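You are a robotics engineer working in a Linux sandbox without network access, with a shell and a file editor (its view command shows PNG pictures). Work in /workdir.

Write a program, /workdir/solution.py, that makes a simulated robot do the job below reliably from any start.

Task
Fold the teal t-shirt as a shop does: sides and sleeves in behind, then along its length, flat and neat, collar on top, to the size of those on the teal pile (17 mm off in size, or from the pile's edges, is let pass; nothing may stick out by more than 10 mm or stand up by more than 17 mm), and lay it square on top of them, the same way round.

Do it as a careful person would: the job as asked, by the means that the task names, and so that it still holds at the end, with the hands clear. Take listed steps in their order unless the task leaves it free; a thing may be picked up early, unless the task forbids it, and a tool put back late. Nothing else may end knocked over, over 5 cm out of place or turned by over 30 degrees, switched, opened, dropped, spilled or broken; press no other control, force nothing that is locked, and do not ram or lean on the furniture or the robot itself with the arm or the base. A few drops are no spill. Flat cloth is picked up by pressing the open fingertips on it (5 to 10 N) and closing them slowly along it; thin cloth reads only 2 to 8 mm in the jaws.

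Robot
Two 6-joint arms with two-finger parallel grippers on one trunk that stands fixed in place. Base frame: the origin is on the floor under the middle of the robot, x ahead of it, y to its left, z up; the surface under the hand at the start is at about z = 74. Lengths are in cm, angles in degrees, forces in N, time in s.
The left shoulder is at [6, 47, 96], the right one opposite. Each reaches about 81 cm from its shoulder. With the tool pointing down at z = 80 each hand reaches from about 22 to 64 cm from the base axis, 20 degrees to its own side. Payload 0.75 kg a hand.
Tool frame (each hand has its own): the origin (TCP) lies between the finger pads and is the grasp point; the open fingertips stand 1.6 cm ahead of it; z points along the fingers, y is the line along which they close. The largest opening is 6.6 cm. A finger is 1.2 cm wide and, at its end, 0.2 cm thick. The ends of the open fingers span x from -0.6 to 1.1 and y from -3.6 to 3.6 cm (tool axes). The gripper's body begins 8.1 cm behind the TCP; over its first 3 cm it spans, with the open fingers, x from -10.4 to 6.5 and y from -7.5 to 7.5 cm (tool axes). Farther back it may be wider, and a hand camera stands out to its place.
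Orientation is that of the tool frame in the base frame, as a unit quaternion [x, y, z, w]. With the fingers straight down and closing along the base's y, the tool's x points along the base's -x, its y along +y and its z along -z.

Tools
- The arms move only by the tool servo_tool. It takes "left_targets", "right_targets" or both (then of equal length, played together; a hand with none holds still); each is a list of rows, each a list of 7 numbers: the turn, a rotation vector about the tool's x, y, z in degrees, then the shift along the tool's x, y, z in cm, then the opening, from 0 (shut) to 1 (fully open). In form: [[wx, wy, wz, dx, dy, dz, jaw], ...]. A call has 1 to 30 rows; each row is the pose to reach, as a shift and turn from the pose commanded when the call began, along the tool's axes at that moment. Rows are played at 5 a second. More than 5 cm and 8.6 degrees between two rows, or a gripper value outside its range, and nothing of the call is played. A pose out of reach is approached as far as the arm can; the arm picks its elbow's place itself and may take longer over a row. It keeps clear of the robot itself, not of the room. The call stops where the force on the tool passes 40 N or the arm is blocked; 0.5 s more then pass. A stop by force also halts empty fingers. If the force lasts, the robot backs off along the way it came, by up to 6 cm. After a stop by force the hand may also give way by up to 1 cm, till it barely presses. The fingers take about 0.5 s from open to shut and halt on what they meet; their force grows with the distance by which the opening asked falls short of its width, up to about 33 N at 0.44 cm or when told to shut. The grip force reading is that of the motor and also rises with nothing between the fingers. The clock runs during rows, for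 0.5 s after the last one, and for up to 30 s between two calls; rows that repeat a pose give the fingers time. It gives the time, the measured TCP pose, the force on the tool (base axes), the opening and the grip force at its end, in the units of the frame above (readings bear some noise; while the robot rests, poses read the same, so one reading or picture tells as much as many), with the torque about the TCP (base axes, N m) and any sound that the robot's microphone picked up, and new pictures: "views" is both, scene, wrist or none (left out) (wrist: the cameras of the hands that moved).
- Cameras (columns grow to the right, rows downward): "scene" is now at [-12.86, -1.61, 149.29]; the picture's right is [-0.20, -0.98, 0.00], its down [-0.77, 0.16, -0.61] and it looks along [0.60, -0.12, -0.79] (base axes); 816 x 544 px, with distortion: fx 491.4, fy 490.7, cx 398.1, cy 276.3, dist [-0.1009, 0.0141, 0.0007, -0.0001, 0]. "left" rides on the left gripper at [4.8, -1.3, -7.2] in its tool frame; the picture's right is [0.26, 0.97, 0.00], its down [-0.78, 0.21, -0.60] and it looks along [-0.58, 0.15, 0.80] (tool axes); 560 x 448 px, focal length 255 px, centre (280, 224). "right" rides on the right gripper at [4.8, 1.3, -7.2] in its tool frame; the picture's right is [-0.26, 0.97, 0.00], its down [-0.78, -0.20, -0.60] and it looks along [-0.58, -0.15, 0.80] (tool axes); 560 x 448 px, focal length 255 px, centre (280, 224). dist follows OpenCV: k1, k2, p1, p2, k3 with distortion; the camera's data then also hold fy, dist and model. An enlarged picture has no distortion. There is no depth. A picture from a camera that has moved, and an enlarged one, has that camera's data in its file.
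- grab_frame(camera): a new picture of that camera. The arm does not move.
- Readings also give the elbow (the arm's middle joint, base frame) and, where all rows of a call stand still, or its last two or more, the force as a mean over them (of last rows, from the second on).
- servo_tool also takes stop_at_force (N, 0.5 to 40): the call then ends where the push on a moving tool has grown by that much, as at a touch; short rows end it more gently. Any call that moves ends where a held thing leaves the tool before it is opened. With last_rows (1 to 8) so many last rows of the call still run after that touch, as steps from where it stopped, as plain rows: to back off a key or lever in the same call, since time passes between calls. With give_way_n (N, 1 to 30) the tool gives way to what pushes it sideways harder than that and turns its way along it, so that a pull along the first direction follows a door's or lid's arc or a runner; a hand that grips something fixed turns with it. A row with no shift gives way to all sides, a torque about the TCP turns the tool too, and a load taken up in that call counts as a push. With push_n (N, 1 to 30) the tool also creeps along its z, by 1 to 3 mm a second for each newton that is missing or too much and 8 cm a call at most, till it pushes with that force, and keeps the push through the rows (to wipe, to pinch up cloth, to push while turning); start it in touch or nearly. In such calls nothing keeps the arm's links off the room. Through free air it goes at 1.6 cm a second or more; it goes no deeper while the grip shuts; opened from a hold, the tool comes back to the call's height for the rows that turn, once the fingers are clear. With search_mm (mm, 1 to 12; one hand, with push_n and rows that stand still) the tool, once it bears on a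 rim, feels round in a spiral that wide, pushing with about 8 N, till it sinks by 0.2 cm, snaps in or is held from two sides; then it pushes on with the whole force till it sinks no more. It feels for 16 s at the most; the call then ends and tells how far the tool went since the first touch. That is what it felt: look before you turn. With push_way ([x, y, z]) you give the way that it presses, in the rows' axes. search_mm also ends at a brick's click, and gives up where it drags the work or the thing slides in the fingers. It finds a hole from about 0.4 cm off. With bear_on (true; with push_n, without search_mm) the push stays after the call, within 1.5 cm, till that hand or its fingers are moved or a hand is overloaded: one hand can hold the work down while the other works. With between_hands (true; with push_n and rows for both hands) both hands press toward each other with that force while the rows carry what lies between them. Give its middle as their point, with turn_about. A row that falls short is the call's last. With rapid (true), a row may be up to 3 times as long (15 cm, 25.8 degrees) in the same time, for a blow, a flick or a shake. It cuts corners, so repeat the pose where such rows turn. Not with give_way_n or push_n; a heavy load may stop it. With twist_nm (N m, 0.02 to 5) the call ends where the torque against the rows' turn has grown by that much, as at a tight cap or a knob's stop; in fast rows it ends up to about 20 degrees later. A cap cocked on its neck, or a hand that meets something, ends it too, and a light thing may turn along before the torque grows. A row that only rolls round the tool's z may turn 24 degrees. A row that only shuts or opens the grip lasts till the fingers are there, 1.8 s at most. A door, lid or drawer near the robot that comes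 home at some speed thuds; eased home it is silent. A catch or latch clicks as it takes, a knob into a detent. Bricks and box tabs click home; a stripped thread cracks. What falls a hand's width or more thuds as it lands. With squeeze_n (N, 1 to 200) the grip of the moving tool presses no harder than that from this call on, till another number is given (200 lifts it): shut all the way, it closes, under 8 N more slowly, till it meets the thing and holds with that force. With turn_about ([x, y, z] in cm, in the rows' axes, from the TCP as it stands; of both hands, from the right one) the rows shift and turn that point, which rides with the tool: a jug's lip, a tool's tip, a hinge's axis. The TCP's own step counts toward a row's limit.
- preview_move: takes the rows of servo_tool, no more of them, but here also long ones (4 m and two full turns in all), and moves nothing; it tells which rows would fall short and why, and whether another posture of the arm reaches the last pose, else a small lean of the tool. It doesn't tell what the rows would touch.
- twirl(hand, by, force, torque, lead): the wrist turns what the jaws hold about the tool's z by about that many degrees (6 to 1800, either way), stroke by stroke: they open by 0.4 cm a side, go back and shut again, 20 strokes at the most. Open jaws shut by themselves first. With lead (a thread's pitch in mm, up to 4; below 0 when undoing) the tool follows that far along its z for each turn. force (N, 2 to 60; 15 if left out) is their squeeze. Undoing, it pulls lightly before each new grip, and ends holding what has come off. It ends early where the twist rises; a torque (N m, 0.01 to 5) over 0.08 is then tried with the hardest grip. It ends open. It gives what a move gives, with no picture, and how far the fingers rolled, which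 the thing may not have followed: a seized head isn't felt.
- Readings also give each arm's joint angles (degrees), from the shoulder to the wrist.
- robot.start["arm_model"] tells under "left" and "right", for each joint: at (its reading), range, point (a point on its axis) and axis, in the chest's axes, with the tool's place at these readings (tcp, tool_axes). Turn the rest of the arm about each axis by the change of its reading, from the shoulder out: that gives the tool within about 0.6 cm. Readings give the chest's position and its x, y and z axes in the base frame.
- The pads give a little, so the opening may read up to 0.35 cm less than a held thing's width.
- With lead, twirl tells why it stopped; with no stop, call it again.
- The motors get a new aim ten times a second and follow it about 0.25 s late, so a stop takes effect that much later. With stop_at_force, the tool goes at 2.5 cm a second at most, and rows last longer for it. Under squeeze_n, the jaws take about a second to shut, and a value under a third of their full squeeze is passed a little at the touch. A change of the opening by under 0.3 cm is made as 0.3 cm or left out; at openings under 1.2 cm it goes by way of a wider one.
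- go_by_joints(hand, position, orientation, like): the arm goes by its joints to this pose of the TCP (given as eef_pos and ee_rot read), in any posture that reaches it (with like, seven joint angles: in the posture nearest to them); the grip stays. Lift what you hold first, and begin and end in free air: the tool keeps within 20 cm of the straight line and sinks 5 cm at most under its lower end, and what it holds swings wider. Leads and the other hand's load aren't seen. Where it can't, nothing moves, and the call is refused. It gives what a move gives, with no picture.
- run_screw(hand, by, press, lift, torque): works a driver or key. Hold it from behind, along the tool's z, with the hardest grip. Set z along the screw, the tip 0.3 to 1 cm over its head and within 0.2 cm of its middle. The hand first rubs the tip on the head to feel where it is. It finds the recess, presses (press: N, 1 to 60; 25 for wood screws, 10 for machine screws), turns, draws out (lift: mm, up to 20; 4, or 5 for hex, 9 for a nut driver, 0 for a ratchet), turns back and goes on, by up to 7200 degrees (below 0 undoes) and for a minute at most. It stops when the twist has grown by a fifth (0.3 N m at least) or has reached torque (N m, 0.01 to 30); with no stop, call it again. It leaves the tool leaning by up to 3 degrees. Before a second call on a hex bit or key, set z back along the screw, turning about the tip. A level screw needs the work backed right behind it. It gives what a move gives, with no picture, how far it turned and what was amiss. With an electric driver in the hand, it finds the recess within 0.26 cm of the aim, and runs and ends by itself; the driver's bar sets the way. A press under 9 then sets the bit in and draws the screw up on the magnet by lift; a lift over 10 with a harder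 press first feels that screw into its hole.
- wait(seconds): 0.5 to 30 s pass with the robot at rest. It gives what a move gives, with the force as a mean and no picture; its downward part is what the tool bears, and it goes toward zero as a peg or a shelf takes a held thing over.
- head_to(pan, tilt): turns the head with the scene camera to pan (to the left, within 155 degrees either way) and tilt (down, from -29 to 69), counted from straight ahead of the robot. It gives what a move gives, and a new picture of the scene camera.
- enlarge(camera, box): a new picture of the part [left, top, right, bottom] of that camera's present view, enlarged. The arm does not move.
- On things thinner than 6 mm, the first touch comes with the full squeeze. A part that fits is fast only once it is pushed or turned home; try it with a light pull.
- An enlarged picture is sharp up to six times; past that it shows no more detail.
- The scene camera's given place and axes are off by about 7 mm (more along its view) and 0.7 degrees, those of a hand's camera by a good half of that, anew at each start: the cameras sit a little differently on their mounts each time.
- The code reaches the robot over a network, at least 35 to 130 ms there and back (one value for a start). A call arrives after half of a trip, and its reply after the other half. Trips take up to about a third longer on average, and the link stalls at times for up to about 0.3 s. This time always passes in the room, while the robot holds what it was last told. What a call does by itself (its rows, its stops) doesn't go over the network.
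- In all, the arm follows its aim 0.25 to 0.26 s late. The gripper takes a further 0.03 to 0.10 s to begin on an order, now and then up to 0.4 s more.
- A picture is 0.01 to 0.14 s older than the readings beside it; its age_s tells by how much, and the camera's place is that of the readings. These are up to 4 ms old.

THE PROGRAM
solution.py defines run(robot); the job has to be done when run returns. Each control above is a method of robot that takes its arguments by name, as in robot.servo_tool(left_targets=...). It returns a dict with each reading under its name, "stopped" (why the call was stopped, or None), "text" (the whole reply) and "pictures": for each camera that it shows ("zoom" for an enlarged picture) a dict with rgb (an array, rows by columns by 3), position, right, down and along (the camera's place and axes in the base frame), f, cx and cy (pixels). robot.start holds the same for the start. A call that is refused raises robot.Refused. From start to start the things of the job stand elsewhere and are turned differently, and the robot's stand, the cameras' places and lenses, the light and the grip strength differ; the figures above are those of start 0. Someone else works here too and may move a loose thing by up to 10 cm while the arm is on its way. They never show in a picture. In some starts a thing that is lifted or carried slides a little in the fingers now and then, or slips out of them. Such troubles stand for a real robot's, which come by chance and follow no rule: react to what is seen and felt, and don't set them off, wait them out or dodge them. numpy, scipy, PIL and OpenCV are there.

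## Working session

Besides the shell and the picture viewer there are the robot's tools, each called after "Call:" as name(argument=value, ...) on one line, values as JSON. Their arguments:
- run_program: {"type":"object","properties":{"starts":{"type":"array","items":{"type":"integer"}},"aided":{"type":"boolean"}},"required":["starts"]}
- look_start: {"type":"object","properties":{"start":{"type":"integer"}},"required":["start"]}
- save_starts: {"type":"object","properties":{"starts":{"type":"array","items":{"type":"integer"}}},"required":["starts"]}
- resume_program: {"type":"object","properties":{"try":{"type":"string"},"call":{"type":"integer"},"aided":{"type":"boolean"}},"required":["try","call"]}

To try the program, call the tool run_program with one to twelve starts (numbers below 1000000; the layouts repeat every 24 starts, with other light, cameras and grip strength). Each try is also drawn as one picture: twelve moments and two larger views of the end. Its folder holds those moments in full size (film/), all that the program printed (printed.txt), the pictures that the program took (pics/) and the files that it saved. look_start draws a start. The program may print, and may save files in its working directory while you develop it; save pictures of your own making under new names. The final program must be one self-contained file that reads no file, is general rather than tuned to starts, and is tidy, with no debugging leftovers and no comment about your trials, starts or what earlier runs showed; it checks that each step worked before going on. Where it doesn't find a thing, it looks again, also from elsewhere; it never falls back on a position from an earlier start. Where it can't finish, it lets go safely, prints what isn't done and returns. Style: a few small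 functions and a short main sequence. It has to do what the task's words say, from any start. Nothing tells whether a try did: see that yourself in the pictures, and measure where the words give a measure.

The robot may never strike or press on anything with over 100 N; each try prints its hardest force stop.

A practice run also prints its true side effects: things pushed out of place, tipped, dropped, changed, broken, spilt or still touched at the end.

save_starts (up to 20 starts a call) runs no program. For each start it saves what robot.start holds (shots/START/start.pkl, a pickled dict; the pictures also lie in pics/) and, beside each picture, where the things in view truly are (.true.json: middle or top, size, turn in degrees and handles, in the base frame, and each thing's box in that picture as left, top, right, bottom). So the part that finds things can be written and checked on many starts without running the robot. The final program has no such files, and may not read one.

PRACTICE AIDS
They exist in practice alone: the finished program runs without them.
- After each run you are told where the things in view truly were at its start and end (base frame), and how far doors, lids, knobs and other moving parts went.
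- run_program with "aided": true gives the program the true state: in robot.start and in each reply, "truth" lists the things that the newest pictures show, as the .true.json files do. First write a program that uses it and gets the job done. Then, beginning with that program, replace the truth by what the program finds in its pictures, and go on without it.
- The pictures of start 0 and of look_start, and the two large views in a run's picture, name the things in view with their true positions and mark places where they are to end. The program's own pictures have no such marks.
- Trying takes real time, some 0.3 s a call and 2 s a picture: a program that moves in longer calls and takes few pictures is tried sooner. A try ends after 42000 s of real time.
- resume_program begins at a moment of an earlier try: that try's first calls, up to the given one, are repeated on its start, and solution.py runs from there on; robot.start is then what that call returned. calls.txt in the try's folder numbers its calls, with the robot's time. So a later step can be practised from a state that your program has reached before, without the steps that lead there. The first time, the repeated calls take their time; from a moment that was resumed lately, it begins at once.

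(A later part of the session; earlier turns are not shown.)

```bash
cd /workdir; sed -n 330,620p dev/main_037.py
```

```text
    def picture(self, points):
        """An enlarged picture that takes in these points."""
        pixels = project(corrected(self.scene, self.error), points)
        box = np.clip([pixels.min(0), pixels.max(0)], 0, self.scene["rgb"].shape[1::-1]).ravel()
        reply = self.robot.enlarge(camera="scene", box=box.tolist())
        self.reply = reply  # dev
        return corrected(reply["pictures"]["zoom"], self.error)

    def views(self):
        """The table from straight above, SCALE pixels to the centimetre: seen straight ahead, then from other sides."""
        xy = to_table(np.stack(np.meshgrid(np.arange((LEFT - RIGHT) * SCALE), np.arange((FAR - NEAR) * SCALE)), -1))
        for pan in (0, -20, 20):
            self.turn_to(pan)
            picture = self.picture([at((x, y), 0) for x in (22, 88) for y in (-62, 62)])
            pixels = project(picture, np.dstack([xy, np.full(xy.shape[:2], TABLE + 0.3)])).astype(np.float32)
            yield cv2.remap(picture["rgb"], pixels[..., 0], pixels[..., 1], cv2.INTER_LINEAR)

    def raised(self, outline, height):
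        """Where an outline in such a view truly lies if it is that high above the table."""
        camera = corrected(self.scene, self.error)["position"]
        return outline + (camera[:2] - outline) * (height - 0.3) / (camera[2] - TABLE)

    def sight(self, arms, hand, xy):
        """Holds the fingertips over a place; gives where they are read to be, their picture and their pixel in it."""
        R = tool(angle(np.subtract(xy, self.scene["position"][:2])))
        arms.move({hand: [(at(xy, height), R, 1) for height in (15, 10, 10)]})
        p, R = arms.pose(hand)
        middle = p + 0.9 * R[:, 0]
        picture = self.picture([p + [a, b, c] for a in (-4, 4) for b in (-9, 9) for c in (0, 3)])
        _, *pixel = max(find_fingers(picture, middle, R @ turn([a, 0, c], 4)) for a in (-1, 0, 1) for c in (-1, 0, 1))
        return hand, middle, picture, pixel

    def calibrate(self, arms):
        """Finds by how much the camera and each hand are off their readings."""
        sights = []
        for hand, places in (("left", [(33, 42), (60, 44), (52, 19), (33, 20), (35, 7)]),
                             ("right", [(31, 0), (45, -9), (56, -24), (38, -38)])):
            sights += [self.sight(arms, hand, xy) for xy in places]
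            arms.park(hand)

        def gaps(e):
            return np.array([(project(corrected(picture, e), middle + (e[6:9] if hand == "left" else e[9:])) - pixel)
                             * 90 / picture["f"] for hand, middle, picture, pixel in sights])

        for loss in ("soft_l1", "cauchy"):
            self.error = least_squares(lambda e: np.append(gaps(e) / 0.15, e / np.repeat([0.9, 0.9, 0.4, 0.4], 3)),
                                       self.error, loss=loss, f_scale=1.5).x
        dump("cal", sights, self.error, gaps(self.error))
        log("cal", self.error, norm(gaps(self.error)))
        need(np.sum(norm(gaps(self.error)) < 0.6) > 5, "the fingertips cannot be made out")
        for hand, offset in (("left", self.error[6:9]), ("right", self.error[9:])):
            arms.offset[hand] = offset * [1, 1, 0]
            arms.aim[hand] = arms.shifted(hand, arms.offset[hand])


def outlines(mask, least=60):
    mask = cv2.morphologyEx(mask.astype(np.uint8), cv2.MORPH_OPEN, np.ones((5, 5)))
    found = cv2.findContours(mask, cv2.RETR_EXTERNAL, cv2.CHAIN_APPROX_NONE)[0]
    return [to_table(c[:, 0]) for c in sorted(found, key=cv2.contourArea, reverse=True)
            if cv2.contourArea(c) > least * SCALE ** 2]


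def area(outline):
    return cv2.contourArea(np.float32(outline))


def filled(outline, grow=0.0):
    mask = np.zeros(((FAR - NEAR) * SCALE, (LEFT - RIGHT) * SCALE), np.uint8)
    pixels = [np.int32(np.round(to_map(outline)))]
    cv2.fillPoly(mask, pixels, 1)
    if grow:
        cv2.polylines(mask, pixels, True, 1, int(2 * grow * SCALE))
    return mask > 0


def squareness(outline):
    return area(outline) / np.prod(cv2.minAreaRect(np.float32(outline))[1])


def pieces(mask):
    """The outlines of the teal things, even where two of them touch."""
    parts = outlines(mask, 150)
    if len(parts) == 1:
        mask = filled(parts[0])
        depth = cv2.distanceTransform(mask.astype(np.uint8), cv2.DIST_L2, 5)
        for core in np.arange(1, 9, 0.25):
            cores = outlines(depth > core * SCALE, 2)
            if len(cores) > 1:
                a, b = (cv2.distanceTransform(np.uint8(~filled(c)), cv2.DIST_L2, 5) for c in cores[:2])
                parts = outlines(mask & (a < b))[:1] + outlines(mask & (a > b))[:1]
                break
    return parts


# ------------------------------------------------------------------- shirt

HALF = np.array([(0, -1.0), (2.8, -0.7), (5, 0), (6, -1.1), (14, -3.7), (20, -7.2), (25.2, -10.6), (19.8, -19.3),
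                 (16.4, -17.7), (16.3, -43.5), (0, -43.5)])
WIDTH, LENGTH, PILE, LADEN, FRONT = 18.6, 22.4, 4.2, 9.4, 0.031


def along(half, step=0.5):
    """Evenly spaced points round a shape given by its right half, and its outward normals there."""
    polygon, points, normals = np.vstack([half, half[-2:0:-1] * [-1, 1]]), [], []
    for a, b in zip(polygon, np.roll(polygon, -1, 0)):
        count = max(1, int(norm(b - a) / step))
        points.extend(a + (b - a) * (np.arange(count)[:, None] + 0.5) / count)
        normals.extend([way(angle(b - a) + 90)] * count)
    return np.array(points), np.array(normals)


EDGE, NORMALS = along(HALF)
YOKE, OTHER_YOKE = ((EDGE[:, 1] > -9) & (abs(side * EDGE[:, 0] - 3) < 11) for side in (1, -1))
SLEEVE, OTHER_SLEEVE = ((EDGE[:, 1] > -19.4) & (side * EDGE[:, 0] > 16.5) & (side * NORMALS[:, 0] > 0)
                        for side in (1, -1))
CORNER, HEM = norm(EDGE - HALF[-2]) < 10, EDGE[:, 1] < -29


class Frame:
    """Places on a flat thing: across it to the right, and along it toward its collar."""

    def __init__(self, origin, heading):
        self.origin, self.heading = np.array(origin, float), heading
        self.axes = np.array([way(heading - 90), way(heading)])

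    def __call__(self, *place):
        return self.origin + np.squeeze(place) @ self.axes

    def local(self, xy):
        return (xy - self.origin) @ self.axes.T


def edge_distance(outline):
    """Distance from the outline, negative inside, as a function of places on the table."""
    mask = np.uint8(filled(outline))
    field = (cv2.distanceTransform(1 - mask, cv2.DIST_L2, 5) - cv2.distanceTransform(mask, cv2.DIST_L2, 5)) / SCALE
    return lambda xy: map_coordinates(field, np.moveaxis(to_map(xy), -1, 0)[::-1], order=1, mode="nearest")


def refit(outline, frame, points, normals):
    """The frame moved so that these points of the shape lie on the outline, and which of them then do."""
    distance = edge_distance(outline)

    def gaps(frame):
        place, out = frame(points), 0.5 * normals @ frame.axes
        return np.where(distance(place + out) - distance(place - out) > 0.6, distance(place), 9)

    for slack in (2.5, 1.5, 1.0):
        near = points[np.abs(gaps(frame)) < slack]
        if len(near) > 5:
            start = np.array([*frame.origin, frame.heading])
            best = least_squares(lambda v: np.append(distance(Frame(v[:2], v[2])(near)), 0.1 * (v - start)), start,
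                                 loss="soft_l1", f_scale=0.3, diff_step=1e-3).x
            frame = Frame(best[:2], best[2])
    return frame, np.abs(gaps(frame)) < 0.9


def match(outline, part, guess, shift, spin):
    """The frame near the guess in which this part of the shirt's edge follows the outline, and the share that does."""
    points, normals, distance = EDGE[part], NORMALS[part], edge_distance(outline)
    anchor = points[norm(points - points.mean(0)).argmin()]
    away = norm(outline[::4] - guess(anchor))
    places, best = outline[::4][away < max(shift, away.min() + 1)], (np.inf,)
    for heading in guess.heading + np.arange(-spin, spin + 1, 3):
        frame = Frame((0, 0), heading)
        cost = sum(np.minimum(abs(distance(places[:, None] + frame(points - depth * normals - anchor)) + depth), 1.2)
                   for depth in (0, 1.2)).mean(1)
        if cost.min() < best[0]:
            best = cost.min(), Frame(places[cost.argmin()] - frame(anchor), heading)
    frame, on_edge = refit(outline, best[1], points, normals)
    return frame, on_edge.mean()


def neckline(view, frame):
    """How clearly the seam of the deep neckline, which only the front has, can be followed round the collar."""
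    t, r = np.meshgrid(np.linspace(0, 1.15, 23), np.arange(3.4, 7.9, 0.1), indexing="ij")
    pixels = to_map(frame(np.dstack([r * np.sin(t), -1.2 - r * np.cos(t)])))
    grey = map_coordinates(np.log(cv2.GaussianBlur(view[..., 1:].mean(2), (0, 0), 0.8) + 5), pixels.T[::-1], order=1).T
    dark = np.clip(np.minimum(grey[:, 6:], grey[:, :-6]) - grey[:, 3:-3], -0.08, 0.08)
    best = np.zeros_like(dark[0])
    for ray in dark:
        best = ray + maximum_filter1d(best, 3)
    return best.max() / len(dark)


def rim(local, across):
    """How far a shape reaches forward at these places across it."""
    return np.array([max(local[abs(local[:, 0] - u) < 0.3, 1], default=0) for u in across])


def rectangle(outline, heading=None):
    """The middle of a folded shirt, headed as near to the heading as it lies, or else toward its collar's notch."""
    middle, _, side = cv2.minAreaRect(np.float32(outline))
    if heading is not None:
        return Frame(middle, heading + wrap(side - heading, 90))

    def notch(frame):
        ends = rim(frame.local(outline), np.arange(-7, 7.1, 0.5))
        return min(ends[:9].max(), ends[-9:].max()) - ends[10:19].min()
    return max((Frame(middle, wrap(side + 90 * k)) for k in range(4)), key=notch)


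class FlatShirt:
    """How the yoke, the far sleeve and the far hem corner of a spread shirt lie."""

    def __init__(self, view, outline):
        whole, _ = match(outline, YOKE | SLEEVE, Frame((43, 41), 84), 16, 24)
        self.top, top = match(outline, YOKE, whole, 4, 9)
        self.low, low = match(outline, CORNER, whole, 16, 39)
        self.sleeve, sleeve = match(outline, SLEEVE, self.top, 7, 21)
        corner = self.top.local(self.low(HALF[-2]))
        self.outline, self.face_up = outline, neckline(view, self.top) > FRONT
        self.spread = top > 0.72 and low > 0.72 and norm(corner - HALF[-2]) < 15 and corner[1] < -38.5
        self.neat = (min(top, low, sleeve) > 0.8 and abs(self.low.heading - self.top.heading) < 6.5
                     and corner[1] < -41.9 and area(outline) > 1040 and self.top.local(outline)[:, 0].min() > -12.5)
        log("flat", self.top.origin, np.array([self.top.heading, self.low.heading, self.sleeve.heading, top, low, sleeve]), corner - HALF[-2], "face %.3f" % neckline(view, self.top), "umin %.1f" % self.top.local(outline)[:, 0].min(), self.spread, self.neat)


def breadth(local, side, rows):
    """How far a shape reaches out to one side at these places along it."""
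    return rim(local[:, ::-1] * [1, side], rows)


class Strip:
    """The shirt with both sides folded in: its frame, which begins at the collar, and its size."""

    def __init__(self, outline, heading):
        frame = Frame(outline.mean(0), heading)
        for _ in range(2):
            local = frame.local(outline)
            rows = np.arange(local[:, 1].min() + 3.5, local[:, 1].max() - 4)
            (b, near), (c, far) = (np.polyfit(rows, side * breadth(local, side, rows), 1) for side in (-1, 1))
            frame = Frame(frame((near + far) / 2, 0), frame.heading - np.degrees(np.arctan((b + c) / 2)))
        self.frame = Frame(frame(0, frame.local(outline)[:, 1].max()), frame.heading)
        self.local = local = self.frame.local(outline)
        self.width, self.length = far - near, np.median(rim(-local, np.arange(-6, 7)))
        bulge = abs(local[:, 0]) - self.width / 2 - 0.7 * ((local[:, 0] > 0) & (local[:, 1] > -10))
        self.neat = 17 < self.width < 20.2 and self.length > 41.3 and bulge.max() < 1.6
        log("strip", self.frame.origin, np.array([self.frame.heading, self.length, self.width, bulge.max()]), self.neat, breadth(local, -1, -np.arange(3, 43, 3)).round(1), breadth(local, 1, -np.arange(3, 43, 3)).round(1))

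    def collar_end(self):
        """Points on the outline of the collar end, and their outward normals."""
        points = self.local[::5]
        normals = (np.roll(points, -2, 0) - np.roll(points, 2, 0))[:, ::-1] * [1, -1]
        normals *= np.sign(np.sum(normals * (points - points.mean(0)))) / (norm(normals)[:, None] + 1e-9)
        return points[points[:, 1] > -11], normals[points[:, 1] > -11]


# ------------------------------------------------------------------- scene

class Scene:
    """The arms, the camera, and the shirt and the pile as they were last seen."""

    def __init__(self, robot, arms):
        self.arms, self.eye, self.height = arms, Eye(robot), PILE
        self.eye.calibrate(arms)
        for view in self.eye.views():
            found = sorted(pieces(teal(view))[:2], key=squareness)
            if len(found) == 2:
                self.shirt, self.pile_outline = found
                self.pile = self.home = rectangle(self.eye.raised(self.pile_outline, PILE / 2))
                dump("start", view, found, self.eye.error, self.eye.scene["position"], self.eye.reply.get("truth"), robot.start.get("truth"))
                log("home", self.home.origin, self.home.heading, self.eye.error)
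                return
        raise Trouble("the shirt and the pile cannot be told apart")

    def spot_pile(self, mask, guess, square):
        """Takes note of the pile if it shows whole near the guess."""
        for seen in outlines(mask, 360):
            outline = self.eye.raised(seen, self.height / 2)
            frame = rectangle(outline, guess.heading if self.height > PILE else None)
            log("  pile?", frame.origin, np.array([frame.heading, area(outline), squareness(outline)]))
            if area(outline) < 370 + 35 * self.height and squareness(outline) > square:
                if norm(frame.origin - guess.origin) < 15 or self.height == PILE and squareness(outline) > 0.88:
                    self.pile, self.pile_outline = frame, seen
                    return True
        return False

    def find_pile(self, guess):
        for view in self.eye.views():
            mask = teal(view)
            if (self.spot_pile(mask, guess, 0.8 if self.height == PILE else 0.68)
                    or self.spot_pile(mask & ~filled(self.shirt, 0.8), guess, 0.75)):
                return self.pile
        raise Trouble("the pile cannot be made out")

    def spot_shirt(self):
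        """Takes note of the shirt if it shows beside the pile. The pile's place follows where someone else puts it."""
        for self.view in self.eye.views():
            mask, was = teal(self.view), self.pile
```

```bash
cd /workdir; sed -n 620,872p dev/main_037.py
```

```text
            mask, was = teal(self.view), self.pile
            if not self.arms.holds("right") and self.spot_pile(mask, was, 0.87) and was is self.home:
                self.home = self.pile
            if norm(self.pile.origin - was.origin) > 1.5: log("PILE MOVED", self.pile.origin - was.origin)  # dev
            mask &= ~filled(self.pile_outline, 0.7)
            broad = cv2.morphologyEx(np.uint8(mask), cv2.MORPH_OPEN, np.ones((18, 18))) > 0
            for self.shirt in outlines(mask & (broad | ~filled(self.pile_outline, 3)), 120)[:1]:
                note(self)  # dev
                return True
        return False

    def look(self, height=0.3):
        """The outline of the shirt beside the pile."""
        need(self.spot_shirt(), "the shirt cannot be seen")
        return self.eye.raised(self.shirt, height)

    def look_at_both(self):
        """The outline of the pile together with the shirt that lies on it."""
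        for self.view in self.eye.views():
            found = outlines(teal(self.view), 300)
            if found:
                self.shirt = min(found, key=lambda outline: norm(outline - self.pile.origin).min())
                note(self)  # dev
                return self.eye.raised(self.shirt, 0.6)
        raise Trouble("the shirt cannot be seen")

    def take(self, grip, spots, deeper=1.0, **options):
        """Grips the shirt at each hand's (place, direction); after a miss, deeper and more firmly."""
        for force in (7, 9.5, 12):
            grip(spots, force, **options)
            spots = {h: (xy + deeper * unit(self.shirt.mean(0) - xy), closing)
                     for h, (xy, closing) in spots.items() if not self.arms.holds(h, 0.09)}
            if not spots:
                return
            log("MISS", list(spots))
            self.arms.move({h: [self.arms.shifted(h, by * UP, 0.7) for by in (0, 6)] for h in spots})
        raise Trouble("the fingers miss the cloth")

    def take_end(self, hand, score):
        """Pinches across that point of the shirt's outline which scores highest of those in the hand's reach."""
        outline = self.shirt
        within = (norm(outline - SHOULDER[hand][:2]) < 71) & (outline[:, 0] > 25.5)
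        need(within.any(), "the cloth is out of reach")
        end = outline[np.where(within, score, -np.inf).argmax()]
        into = unit(outline[norm(outline - end) < 4.5].mean(0) - end)
        self.take(self.arms.pinch, {hand: (np.maximum(end + 2.6 * into, [26.5, -np.inf]), angle(into) + 90)}, 2.5)


# -------------------------------------------------------------------- pile

ASIDE, STATION, CLEAR = Frame((42, -22), -89), Frame((38.8, -9.2), -89), np.array([44, -33])


def slide(arms, start, goal):
    """Presses the right hand's open fingertips on the bare pile and leads it to the goal; tells how far it got.

    The pile follows a turn of the wrist only while it slides, so a short way gets loops."""
    spin, gap, toward = goal.heading - start.heading, goal.origin - start.origin, angle(CLEAR - start.origin)
    far = max(start, goal, key=lambda frame: norm(frame.origin - SHOULDER["right"][:2]))
    inside = SHOULDER["right"][:2] - far.origin
    spot = far.local(far.origin + np.clip(norm(inside) - 54, 0, 6) * unit(inside))
    yaw = bearing("right", start.origin + gap / 2) - spin / 2
    loops = np.ceil(max(0, abs(spin) / 2 - norm(gap)) / 25)

    def frame(t):
        bulge = 4 * (way(toward) - way(toward + 360 * loops * t))
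        return Frame(start.origin + t * gap + bulge, start.heading + t * spin)

    def waypoint(t, lag):
        return at(frame(t)(spot), PILE) + lag, tool(yaw + t * spin), 1.0

    arms.press({"right": (*within_reach("right", *waypoint(0, 0)[:2]), 1.0)}, 11)
    lag = arms.aim["right"][0] - waypoint(0, 0)[0]
    stages = int(np.ceil((norm(gap) + 25 * loops + abs(spin) / 8) / 8))
    for stage in range(stages):
        lag -= 0.5 * np.clip(11 - arms.reply["right_ft_force"][2], -8, 8) * give("right", arms.aim["right"][0], UP)
        if not arms.move({"right": [waypoint((stage + k / 4) / stages, lag) for k in (1, 2, 3, 4)]}, step=2.6):
            break
    arms.move({"right": [arms.shifted("right", by * UP) for by in (2, 7)]})
    arms.park("right")
    return frame((stage + 1) / stages)


def slide_pile(scene, goal, cm, degrees):
    """Slides the bare pile to within so much of the goal."""
    for left in range(6, -1, -1):
        pile = scene.find_pile(scene.pile)
        gap, spin = goal.origin - pile.origin, wrap(goal.heading - pile.heading)
        log("pile", pile.origin, round(pile.heading, 1), "off", gap, round(spin, 1))
        if norm(gap) < cm and abs(spin) < degrees:
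            return
        need(left, "the pile does not slide")
        spin *= 1.15 * (abs(spin) > degrees / 2)
        scene.pile = slide(scene.arms, pile, Frame(goal.origin + 0.3 * unit(gap), pile.heading + spin))


PUSHES = np.array([(hand, face, ahead, curve) for hand in (-1, 1) for face in (0, 90, 180, 270)
                   for ahead in (2.5, 4, 6, 8, 10, 12, 15, 18, 22) for curve in (-2.7, -2.2, -1.1, 0, 1.1, 2.2, 2.7)
                   if face % 180 or abs(curve) < 2.5]).T


def pushed(middle, heading, push, t, back=0.0):
    """The pile's middle and heading part way through a push, and the fingertips' place; places are complex numbers.

    A push is the hand's side, the direction on the pile, the length, and the turn for each centimetre."""
    _, face, ahead, curve = push
    depth = np.where(face % 180, WIDTH, LENGTH) / 2 + 0.4 - 0.8 * np.cos(np.radians(face))
    lever = np.where(face % 180, 1.75, 2.15) * curve
    half_way, now = (np.exp(1j * np.radians(heading + face + k * t * ahead * curve)) for k in (0.5, 1))
    middle = middle + t * ahead * half_way
    return middle, heading + t * ahead * curve, middle - now * (depth + back + 1j * lever)


def possible(middle, heading):
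    """Which pushes keep the pile on the free table, and let the hand lean away from the shirt on it."""
    fine = True
    for t, back in ((0, 3), (0, 0), (0.5, 0), (1, 0)):
        there, turned, tips = pushed(middle, heading, PUSHES, t, back)
        toward, axis = np.exp(1j * np.radians(turned + PUSHES[1])), np.exp(1j * np.radians(turned))
        out = (tips - 6 - 47j * PUSHES[0]) / toward
        wrist = out - np.clip(out.real, 4 - 2 * back, 11) - 1j * np.clip(out.imag, -4.2, 4.2)
        fine &= (abs(wrist) < REACH - 0.4) & (tips.real > 26.5 + (3 - back) * np.maximum(toward.real, 0))
        fine &= (there.real - 11.4 * abs(axis.real) - 9.4 * abs(axis.imag) > 23.5) & (there.imag > -48) | (t == 0)
    return fine


def plan_push(pile, goal):
    """The first of the fewest pushes that bring the pile near the goal, if any do.

    It aims a little toward the clear middle, where the pile can be pushed from every side."""
    aim = complex(*goal.origin + min(0.16 * norm(CLEAR - goal.origin), 1.8) * unit(CLEAR - goal.origin))

    def cost(middle, heading):
        return np.maximum(abs(middle - aim), 1) + 0.25 * np.maximum(abs(heading - goal.heading) - 11, 0)

    middle, heading, first = np.array([complex(*pile.origin)]), np.array([pile.heading]), None
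    best = cost(middle, heading)[0] - 0.3, None
    for count in range(5):
        origin, choice = np.nonzero(possible(middle[:, None], heading[:, None]))
        middle, heading, _ = pushed(middle[origin], heading[origin], PUSHES[:, choice], 1)
        first, costs = first[origin] if count else choice, cost(middle, heading) + 2.2 * count
        order = np.argsort(costs)
        cells = np.round(np.c_[middle.real / 3, middle.imag / 3, heading / 12][order]) @ [1e4, 1e2, 1]
        keep = order[np.sort(np.unique(cells, return_index=True)[1])[:400]]
        if len(keep) and costs[keep[0]] < best[0]:
            best = costs[keep[0]], PUSHES[:, first[keep[0]]]
        middle, heading, first = middle[keep], heading[keep], first[keep]
    return best[1]


def pushing_pose(hand, xy, toward, facing):
    """A waypoint for a push low on the pile: both fingertips square to it, the wrist well behind them."""
    best = np.clip(3 * (xy[0] - 26) / max(way(toward)[0], 0.1), 0, 18)
    lean, roll = (a.ravel() for a in np.meshgrid(np.arange(-36, 37, 2), np.arange(-24, 25)))
    wrist = xy + (HAND + TIP) * np.sin(np.radians(np.c_[-lean, roll * way(lean)[0]])) @ [way(toward), way(toward + 90)]
    short = np.maximum(norm(wrist - SHOULDER[hand][:2]) - REACH + 0.4, 0)
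    k = np.argmin(abs(lean - best) + 12 * np.maximum(min(best, 10) - lean, 0) + 3 * abs(roll) + 100 * short)
    R = tilted(tilted(tool(toward + facing), toward + 180, lean[k]), toward + 90, roll[k])
    height = np.interp(norm(xy - SHOULDER[hand][:2]), (30, 50), (1.0, 0.1))
    return at(xy, height + 2.8 * abs(R[2, 1]) + 0.6 * abs(R[2, 0])), R, 0.85


def push_pile(arms, pile, push):
    """Makes the push with open fingers, and tells where the pile should then lie."""
    hand = "left" if push[0] > 0 else "right"
    stages = [pushed(complex(*pile.origin), pile.heading, push, t, back)
              for t, back in ((0, 3.5), (0, 1.5), *((t, 0) for t in np.linspace(0, 1, 6)), (1, 2.5))]
    tips = [(np.array([tip.real, tip.imag]), heading + push[1]) for _, heading, tip in stages]
    facing = 180 * (abs(wrap(tips[5][1] - bearing(hand, tips[5][0]))) > 90)
    path = [pushing_pose(hand, xy, toward, facing) for xy, toward in tips]
    p, R, jaw = path[0]
    arms.move({hand: [(p + 18 * UP, R, jaw), (p + 10 * UP, R, jaw)]}, step=FAST)
    whole = arms.move({hand: path[:2]}, step=3) and arms.move({hand: path[2:-1]}, step=2.6)
    arms.move({hand: [path[-1] if whole else arms.shifted(hand, 0)]})
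    arms.park(hand)
    middle, heading, _ = stages[-1 if whole else 4]
    return Frame((middle.real, middle.imag), heading)


def push_pile_home(scene):
    """Pushes the pile back to its place by its sides, so that the shirt on it is not touched."""
    for left in range(12, -1, -1):
        pile, home = scene.find_pile(scene.pile), scene.home
        off = max(norm(pile.origin - home.origin) / 2.8, abs(pile.heading - home.heading) / 18)
        push = plan_push(pile, home) if off > 1 and left else None
        log("pile", pile.origin, round(pile.heading, 1), "off %.2f" % off, push)
        verdict(scene, None)  # dev
        if push is None:
            return need(off < 1.5, "the pile is not back in its place")
        scene.pile = push_pile(scene.arms, pile, push)
        log("expect", scene.pile.origin, round(scene.pile.heading, 1))


# --------------------------------------------------------------- spreading

RIGHT_END, LEFT_END, PATIENCE = (31, 10), (52, 50), 1200


def let_go(arms):
    """Clears the hands away; the last one to hold the shirt puts it down on the table."""
    for hand in sorted(("right", "left"), key=arms.holds):
        xy = (42, 28) if hand == "left" else (38, 12)
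        if list(filter(arms.holds, SIDE)) == [hand] and arms.aim[hand][0][2] > TABLE + 10:
            arms.move({hand: [(at(xy, 9), tool(bearing(hand, xy)), 0)]})
        if norm(arms.place(hand) - PARK[hand][:2]) > 5:
            arms.release(hand)


def drag(arms, start, end):
    """Lets the shirt hang from the left hand over the start and lays it out from there to the end."""
    top = at(start, 54), tool(bearing("left", start), 45), 0
    low = end - 8 * unit(np.subtract(end, start))
    arms.carry({"left": [arms.shifted("left", 12 * UP), top, top]})
    arms.carry({"left": [(at(low, 6), tool(bearing("left", low), 10), 0),
                         (at(end, 2.5), tool(bearing("left", end)), 0)]})


def lay(arms, top, end, span, heights, shake=True):
    """Lets the shirt hang taut between both hands and lays it down toward the robot, its other face up.

    Top and end are the right hand's x and y, and the direction to the left hand.
    The shirt hangs at the first of the heights, and the laying begins at the second."""
    top, end = np.array(top, float), np.array(end, float)
    yaw = {h: arms.yaw(h) - angle(arms.place("left") - arms.place("right")) for h in SIDE}
    log("span", span, arms.apart())

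    def pose(hand, t, z):
        *right, line = top + t * (end - top)
        xy = right + span * way(line) * (hand == "left")
        return at(xy, z), upright(hand, xy, yaw[hand] + line, line + 90, 18), 0

    arms.carry({h: [arms.shifted(h, 10 * UP)] + 2 * [pose(h, 0, heights[0])] for h in SIDE})
    if shake:
        arms.carry({h: [arms.shifted(h, z * UP) for z in 2 * (-9, -9, 1, 1) + (0,)] for h in SIDE}, 14)
    arms.carry({h: [pose(h, t, z) for t, z in ((0.04, heights[1]), (0.86, 4.5), (1, 1.5))] for h in SIDE}, 3.6)


def draw_out(scene):
    """Draws the shirt out on the table, with what the left hand holds toward the right, and lets go."""
    drag(scene.arms, (62, 50), RIGHT_END)
    scene.arms.release("left")


def take_tail(scene):
    """Takes the end that trailed when the shirt was drawn out."""
    scene.take_end("left", norm(scene.look() - RIGHT_END))


def far_corner(outline, toward):
    """A score for the corner that stands out farthest in a direction."""
    sharp = norm(outline - uniform_filter1d(outline, 8 * SCALE, axis=0, mode="wrap"))
    return outline @ way(toward) + 7 * sharp - 30 * (outline[:, 0] < outline[:, 0].mean() + 3)
```

```bash
cd /workdir; cat dev/sleeves.py; cat dev/build.py
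```

```text
import sys,glob,json,cv2,pickle,re,numpy as np
sys.path.insert(0,'/workdir/dev')
import final_037 as P
np.set_printoptions(suppress=True,precision=1)
xy=P.to_table(np.stack(np.meshgrid(np.arange(1360),np.arange(740)),-1))
def view(s,n):
    f=f'runs/037_start{s}/pics/{n:03d}_zoom.png'
    cam={k:np.array(x) for k,x in json.load(open(f[:-3]+'json')).items()}
    p=P.project(cam,np.dstack([xy,xy[...,0]*0+74.3])).astype('f4'); v=cv2.remap(cv2.imread(f),p[...,0],p[...,1],cv2.INTER_LINEAR)[...,::-1].copy()
    return v,max(P.outlines(P.teal(v),120),key=lambda o:o[:,1].max())
cases=[(f'037_{s} {t}',*view(s,n)) for s,n,t in ((132,161,''),(133,126,'miss bump'),(134,122,''),(135,135,''),(136,140,''),(137,306,'MISS'),(137,541,'miss bump'),(138,125,''),(139,124,''),(141,171,''),(142,131,''),(143,186,''),(140,183,'MISS'))]
for d in sorted(glob.glob('runs/03[45]_start*')):
    L=open(d+'/log.txt').read()
    if 'first fold' not in L: continue
    name=re.findall(r'look (\d+_flat_shirt)',L[:L.index('first fold')])[-1]; t=re.findall(r'z_laid TRUE (\S+)',L)[1]; o=re.search(r'o(0\.\d\d) g\d+[^|\n]*\n\S+ (\d+_z_held|MISS)',L[L.index('first fold'):])
    cases.append((f'{d[5:]} {t} o{o[1]} {o[2][-4:]}',cv2.imread(f'{d}/{name}.png')[...,::-1].copy(),pickle.load(open(f'{d}/{name}.pkl','rb'))[0]))
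for name,v,o in cases:
    s=P.FlatShirt(v,o); g=s.sleeve(22.2,-11.5); F=P.Frame(g,s.top.heading-90+10); loc=F.local(o); loc=loc[loc[:,1]>-3]
    print(f'{name:32} grip in yoke',s.top.local(g),'from collar %.1f'%P.norm(g-s.top(5,0)),'turn %3.0f'%(s.sleeve.heading-s.top.heading),'bite',P.rim(loc,[-1,0,1]),'max %.1f at %.1f'%(loc[:,1].max(),loc[loc[:,1]>loc[:,1].max()-.3,0].mean()),'area',round(P.area(o)))
import sys,re
s=open('/workdir/dev/main.py').read()
if sys.argv[1:]==['final']:
    out=[l for l in s.split('\n') if not l.strip().startswith(('log(','dump(')) and not l.endswith('# dev')]
    s='\n'.join(out).replace(' or overdue(scene)','').replace(' or V["lenient"]','')
else:
    a=open('/workdir/dev/aids.txt').read().replace('exec(VARIANTS)',open('/workdir/dev/variants.txt').read())
    s=s.replace('class Trouble(',a+'\n\nclass Trouble(',1)
open('/workdir/solution.py','w').write(s); compile(s,'s','exec')
```

```bash
cd /workdir; python3 dev/sleeves.py; cat dev/t_sleeve.txt; cat dev/variants.txt; cat dev/aids.txt; for d in runs/037_start*; do echo $d $(wc -l < $d/calls.txt) $(tail -1 $d/calls.txt | cut -c1-40) ; cat $d/printed.txt | head -5; done
```

```text
037_132                          grip in yoke [ 21.6 -11.4] from collar 20.2 turn   3 bite [2.4 2.8 2.3] max 2.8 at 0.0 area 1116
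037_133 miss bump                grip in yoke [ 20.3 -12.4] from collar 19.7 turn  -3 bite [2.2 2.5 2.3] max 2.5 at 0.1 area 1115
037_134                          grip in yoke [ 21.2 -11.5] from collar 19.8 turn  -1 bite [2.4 2.8 2. ] max 2.8 at -0.1 area 1131
037_135                          grip in yoke [ 20.9 -11.4] from collar 19.6 turn  -0 bite [2.5 2.7 2.1] max 2.7 at -0.2 area 1083
037_136                          grip in yoke [ 21.3 -11.4] from collar 19.9 turn   3 bite [2.1 2.1 1.8] max 2.1 at -0.3 area 1081
037_137 MISS                     grip in yoke [ 20.9 -11. ] from collar 19.4 turn   4 bite [1.6 1.4 1.1] max 1.6 at -0.9 area 1126
037_137 miss bump                grip in yoke [ 21.2 -12.3] from collar 20.3 turn  -4 bite [2.  2.2 2.2] max 2.2 at 0.1 area 1092
037_138                          grip in yoke [ 21.4 -11.7] from collar 20.2 turn   1 bite [2.  2.4 2. ] max 2.4 at 0.1 area 1114
037_139                          grip in yoke [ 22.  -11.8] from collar 20.7 turn   0 bite [2.2 2.4 2.2] max 2.4 at -0.0 area 1093
037_141                          grip in yoke [ 22.1 -11.9] from collar 20.8 turn  -1 bite [2.2 2.6 2.3] max 2.6 at 0.2 area 1148
037_142                          grip in yoke [ 20.7 -12.4] from collar 20.0 turn  -7 bite [2.1 2.6 2.3] max 2.6 at 0.1 area 1105
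037_143                          grip in yoke [ 21.3 -12. ] from collar 20.2 turn  -3 bite [2.2 2.5 2.4] max 2.5 at 0.1 area 1116
037_140 MISS                     grip in yoke [ 21.5 -10.7] from collar 19.6 turn   8 bite [2.1 2.1 1.9] max 2.1 at -0.1 area 1200
034_start100 81.7 o0.23 held     grip in yoke [ 22.2 -11.7] from collar 20.9 turn   0 bite [2.4 2.6 2.2] max 2.6 at -0.2 area 1169
034_start102 81.9 o0.19 held     grip in yoke [ 20.6 -12.3] from collar 19.9 turn -21 bite [2.6 2.6 2.5] max 2.6 at -0.3 area 1077
034_start103 82.1 o0.20 held     grip in yoke [ 22.4 -12.2] from collar 21.3 turn  -3 bite [2.5 2.6 1.9] max 2.7 at -0.2 area 1207
034_start104 81.8 o0.18 held     grip in yoke [ 21.4 -11.9] from collar 20.3 turn  -3 bite [2.2 2.5 2.4] max 2.5 at 0.2 area 1138
034_start105 81.8 o0.00 MISS     grip in yoke [ 22.  -11.9] from collar 20.7 turn  -3 bite [2.5 2.9 2.4] max 2.9 at -0.0 area 1162
034_start107 81.9 o0.19 held     grip in yoke [ 22.2 -12.4] from collar 21.2 turn  -3 bite [2.5 2.8 2.3] max 2.8 at -0.0 area 1180
034_start97 81.8 o0.21 held      grip in yoke [ 22.3 -12.2] from collar 21.2 turn  -1 bite [2.3 2.7 2.1] max 2.7 at -0.1 area 1161
034_start98 82.6 o0.18 held      grip in yoke [ 21.7 -12.2] from collar 20.6 turn  -5 bite [2.3 2.6 2.3] max 2.6 at -0.1 area 1079
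035_start108 82.0 o0.20 held     grip in yoke [ 20.8 -10.9] from collar 19.2 turn   0 bite [2.1 2.3 2. ] max 2.3 at -0.1 area 1103
035_start109 81.7 o0.17 held     grip in yoke [ 22.  -12.2] from collar 20.9 turn  -3 bite [2.3 2.6 2.3] max 2.6 at 0.0 area 1147
035_start110 81.6 o0.18 held     grip in yoke [ 21.3 -12.9] from collar 20.8 turn -22 bite [2.6 3.  2.9] max 3.0 at 0.3 area 1128
035_start111 81.4 o0.23 held     grip in yoke [ 21.8 -12. ] from collar 20.6 turn  -3 bite [2.4 2.6 2. ] max 2.6 at -0.2 area 1142
035_start112 81.5 o0.17 held     grip in yoke [ 21.  -11.5] from collar 19.7 turn  -2 bite [2.4 2.6 2.1] max 2.6 at -0.2 area 1073
035_start113 81.4 o0.19 held     grip in yoke [ 20.2 -11.2] from collar 18.9 turn  -4 bite [2.3 2.6 2.1] max 2.6 at -0.1 area 1059
035_start115 81.4 o0.00 MISS     grip in yoke [ 21.9 -11.6] from collar 20.5 turn   1 bite [2.  2.2 2.3] max 2.3 at 0.3 area 1160


def restore(robot, tag):
    arms = Arms(robot)
    for h in SIDE:
        arms.aim[h] = np.array(PARK[h], float), tool(bearing(h, PARK[h])), 1
    scene = Scene.__new__(Scene)
    scene.arms, scene.eye, scene.height = arms, Eye(robot), PILE
    f = f'/workdir/tmp/cal_{tag}.pkl'
    if os.path.exists(f):
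        scene.eye.error = error = pickle.load(open(f, 'rb'))
        for h, offset in (("left", error[6:9]), ("right", error[9:])):
            arms.offset[h] = offset * [1, 1, 0]
            arms.aim[h] = arms.shifted(h, arms.offset[h])
    else:
        scene.eye.calibrate(arms)
        pickle.dump(scene.eye.error, open(f, 'wb'))
    view = next(scene.eye.views())
    found = sorted(pieces(teal(view))[:2], key=lambda o: -o[:, 1].mean())
    scene.shirt, scene.pile_outline = found
    scene.pile = rectangle(scene.eye.raised(scene.pile_outline, PILE / 2))
    scene.home = Frame((45, -30), 0)
    return scene


def run(robot):
    log('variant', V)
    scene = restore(robot, '140')
    outline = scene.look()
    shirt = FlatShirt(scene.view, outline)
    try:
        heading = fold_second_side(scene, shirt)
        strip = Strip(scene.look(0.6), heading)
        close_up(scene, strip.frame(0, -21), "strip", 1.35)
    except Trouble as t:
        log('TROUBLE', t)
V = dict(real=99999, tilt=0, spot=(22.2, -11.5), peek=1)
_q = '/workdir/dev/queue.txt'
_l = [l for l in open(_q).read().split('\n') if l.strip()]
if _l and 'runs' in os.getcwd():
    V.update(eval(f'dict({_l[0]})')); open(_q, 'w').write('\n'.join(_l[1:]))
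import os, pickle, time, inspect
START = int(os.getcwd().split('start')[-1].split('_')[0]) if 'start' in os.getcwd() else -1
T0 = time.time(); LOG = open('log.txt', 'w'); N = [0]; NOW = [0]
np.set_printoptions(suppress=True, linewidth=200, precision=2)
def log(*a):
    if a and isinstance(a[0], str) and a[0] == 'move':
        arms = a[1]; r = arms.reply; s = f"  t={r['time']:.1f}"; NOW[0] = r['time']
        for h in a[2]:
            p, R = arms.pose(h); q, Q, j = arms.aim[h]
            s += f" | {h[0]} {np.round(q-[0,0,74],1)} e{np.round(p-q,1)} lean{np.degrees(np.arccos(np.clip(-Q[2,2],-1,1))):.0f} F{np.round(r[h+'_ft_force']).astype(int)} T{np.round(r[h+'_ft_torque'],2)} o{r[h+'_opening']:.2f} g{r[h+'_gripper_force']:.0f}"
        extra = [l for l in r['text'].split('\n') if not l.startswith(('time', 'left_', 'right_', 'chest', 'head', 'left joints', 'right joints'))]
        print(s, *extra, file=LOG, flush=True)
    else: print(f'[{time.time()-T0:.0f}|{NOW[0]:.0f}]', *a, file=LOG, flush=True)
def dump(tag, *a):
    N[0] += 1; name = f'{N[0]:02d}_{tag}'
    if isinstance(a[0], np.ndarray) and a[0].ndim == 3:
        cv2.imwrite(name + '.png', a[0][..., ::-1]); a = a[1:]
    pickle.dump(a, open(name + '.pkl', 'wb')); return name
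def truth(rep, name='teal t-shirt'):
    ts = [t for t in rep.get('truth', []) if (t['name'] == name if name != 'folded' else name in t['name'])]
    return max(ts, key=lambda t: t.get('centre', [0, 0, 0])[2]) if ts else None
def note(scene):
    tag = [f.function for f in inspect.stack()[2:] if f.function != 'look'][0]; t = truth(scene.eye.reply)
    log('look', dump(tag, scene.view, scene.shirt, t, scene.pile.origin, scene.pile.heading, truth(scene.eye.reply, 'folded')), 'area', round(area(scene.shirt)), 'top_z', t and t['top_z'])
def close_up(scene, c, tag, r=1):
    p = scene.eye.picture([at(c + [a * r, b * r], z) for a in (-16, 16) for b in (-18, 18) for z in (0, 6)]); t = truth(scene.eye.reply); P = scene.pile; f = truth(scene.eye.reply, 'folded')
    name = dump('z_' + tag, p['rgb'], {k: v for k, v in p.items() if k != 'rgb'}, t, P.origin, P.heading, f)
    if f: log(name, 'true pile', f['centre'], f['yaw'] + 90, 'seen', P.origin, P.heading)
    if t and tag in ('strip', 'one'): log(name, 'top_z', t['top_z'])
    elif t and tag != 'held': log(name, 'TRUE', t['top_z'], P.local(np.array(t['corners'])[:, :2]).round(1).tolist(), P.local(np.array(t['neck'][:2])), P.local(np.array(t['own_corners'])[:, :2]).round(1).tolist())
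def verdict(scene, outline): close_up(scene, scene.pile.origin, 'laid', .9)
def height_now(scene, tag):
    scene.eye.picture([at(scene.pile.origin + [a, b], z) for a in (-16, 16) for b in (-18, 18) for z in (0, 6)]); t = truth(scene.eye.reply); log('PAT', tag, t and t['top_z'])
def wrist_picture(scene, tag):
    p = scene.arms.robot.grab_frame(camera='right')['pictures']['right']; P = scene.pile
    dump('w_' + tag, p['rgb'], {k: v for k, v in p.items() if k != 'rgb'}, P.origin, P.heading); scene.arms.park('right')
def wrist_left(scene):
    dump('w_left', scene.arms.robot.grab_frame(camera='left')['pictures']['left']['rgb'])
def side_view(scene):
    xy = scene.pile.origin + [0, -25]; R = tool(88, 42)
    scene.arms.move({'right': [(at(xy, 18), R, 1)]}, step=FAST); scene.arms.move({'right': [(at(xy, 10), R, 1)] * 2}); wrist_picture(scene, 'side')
def top_view(scene):
    c = scene.pile.origin; b = bearing('right', c); R = tool(b, -8); xy = c - 3 * way(b)
    scene.arms.move({'right': [(at(xy, 32), R, 1)] * 2}, step=FAST); wrist_picture(scene, 'top')
def peek(arms, tag):
    if V.get('peek'): dump('p_' + tag, arms.robot.grab_frame(camera='left')['pictures']['left']['rgb'])
def overdue(scene): return time.time() - T0 > V['real']
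exec(VARIANTS)
runs/037_start132 218 218 381.0 s enlarge
The shirt lies folded on the pile.
runs/037_start133 200 200 347.1 s enlarge
The shirt lies folded on the pile.
runs/037_start134 198 198 340.5 s enlarge
The shirt lies folded on the pile.
runs/037_start135 193 193 342.7 s enlarge
The shirt lies folded on the pile.
runs/037_start136 216 216 368.3 s enlarge
The shirt lies folded on the pile.
runs/037_start137 585 585 1140.7 s enlarge
Letting go: the fingers miss the cloth.
Letting go: the shirt does not lie flat.
The shirt lies folded on the pile.
runs/037_start138 205 205 351.8 s enlarge
The shirt lies folded on the pile.
runs/037_start139 202 202 335.3 s enlarge
The shirt lies folded on the pile.
runs/037_start140 625 625 1232.7 s enlarge
Letting go: the fingers miss the cloth.
Letting go: the shirt does not open.
Not done: the shirt is not folded.
runs/037_start141 239 239 406.3 s enlarge
Letting go: the shirt does not lie flat.
The shirt lies folded on the pile.
runs/037_start142 206 206 361.6 s enlarge
The shirt lies folded on the pile.
runs/037_start143 239 239 441.6 s enlarge
The shirt lies folded on the pile.
```

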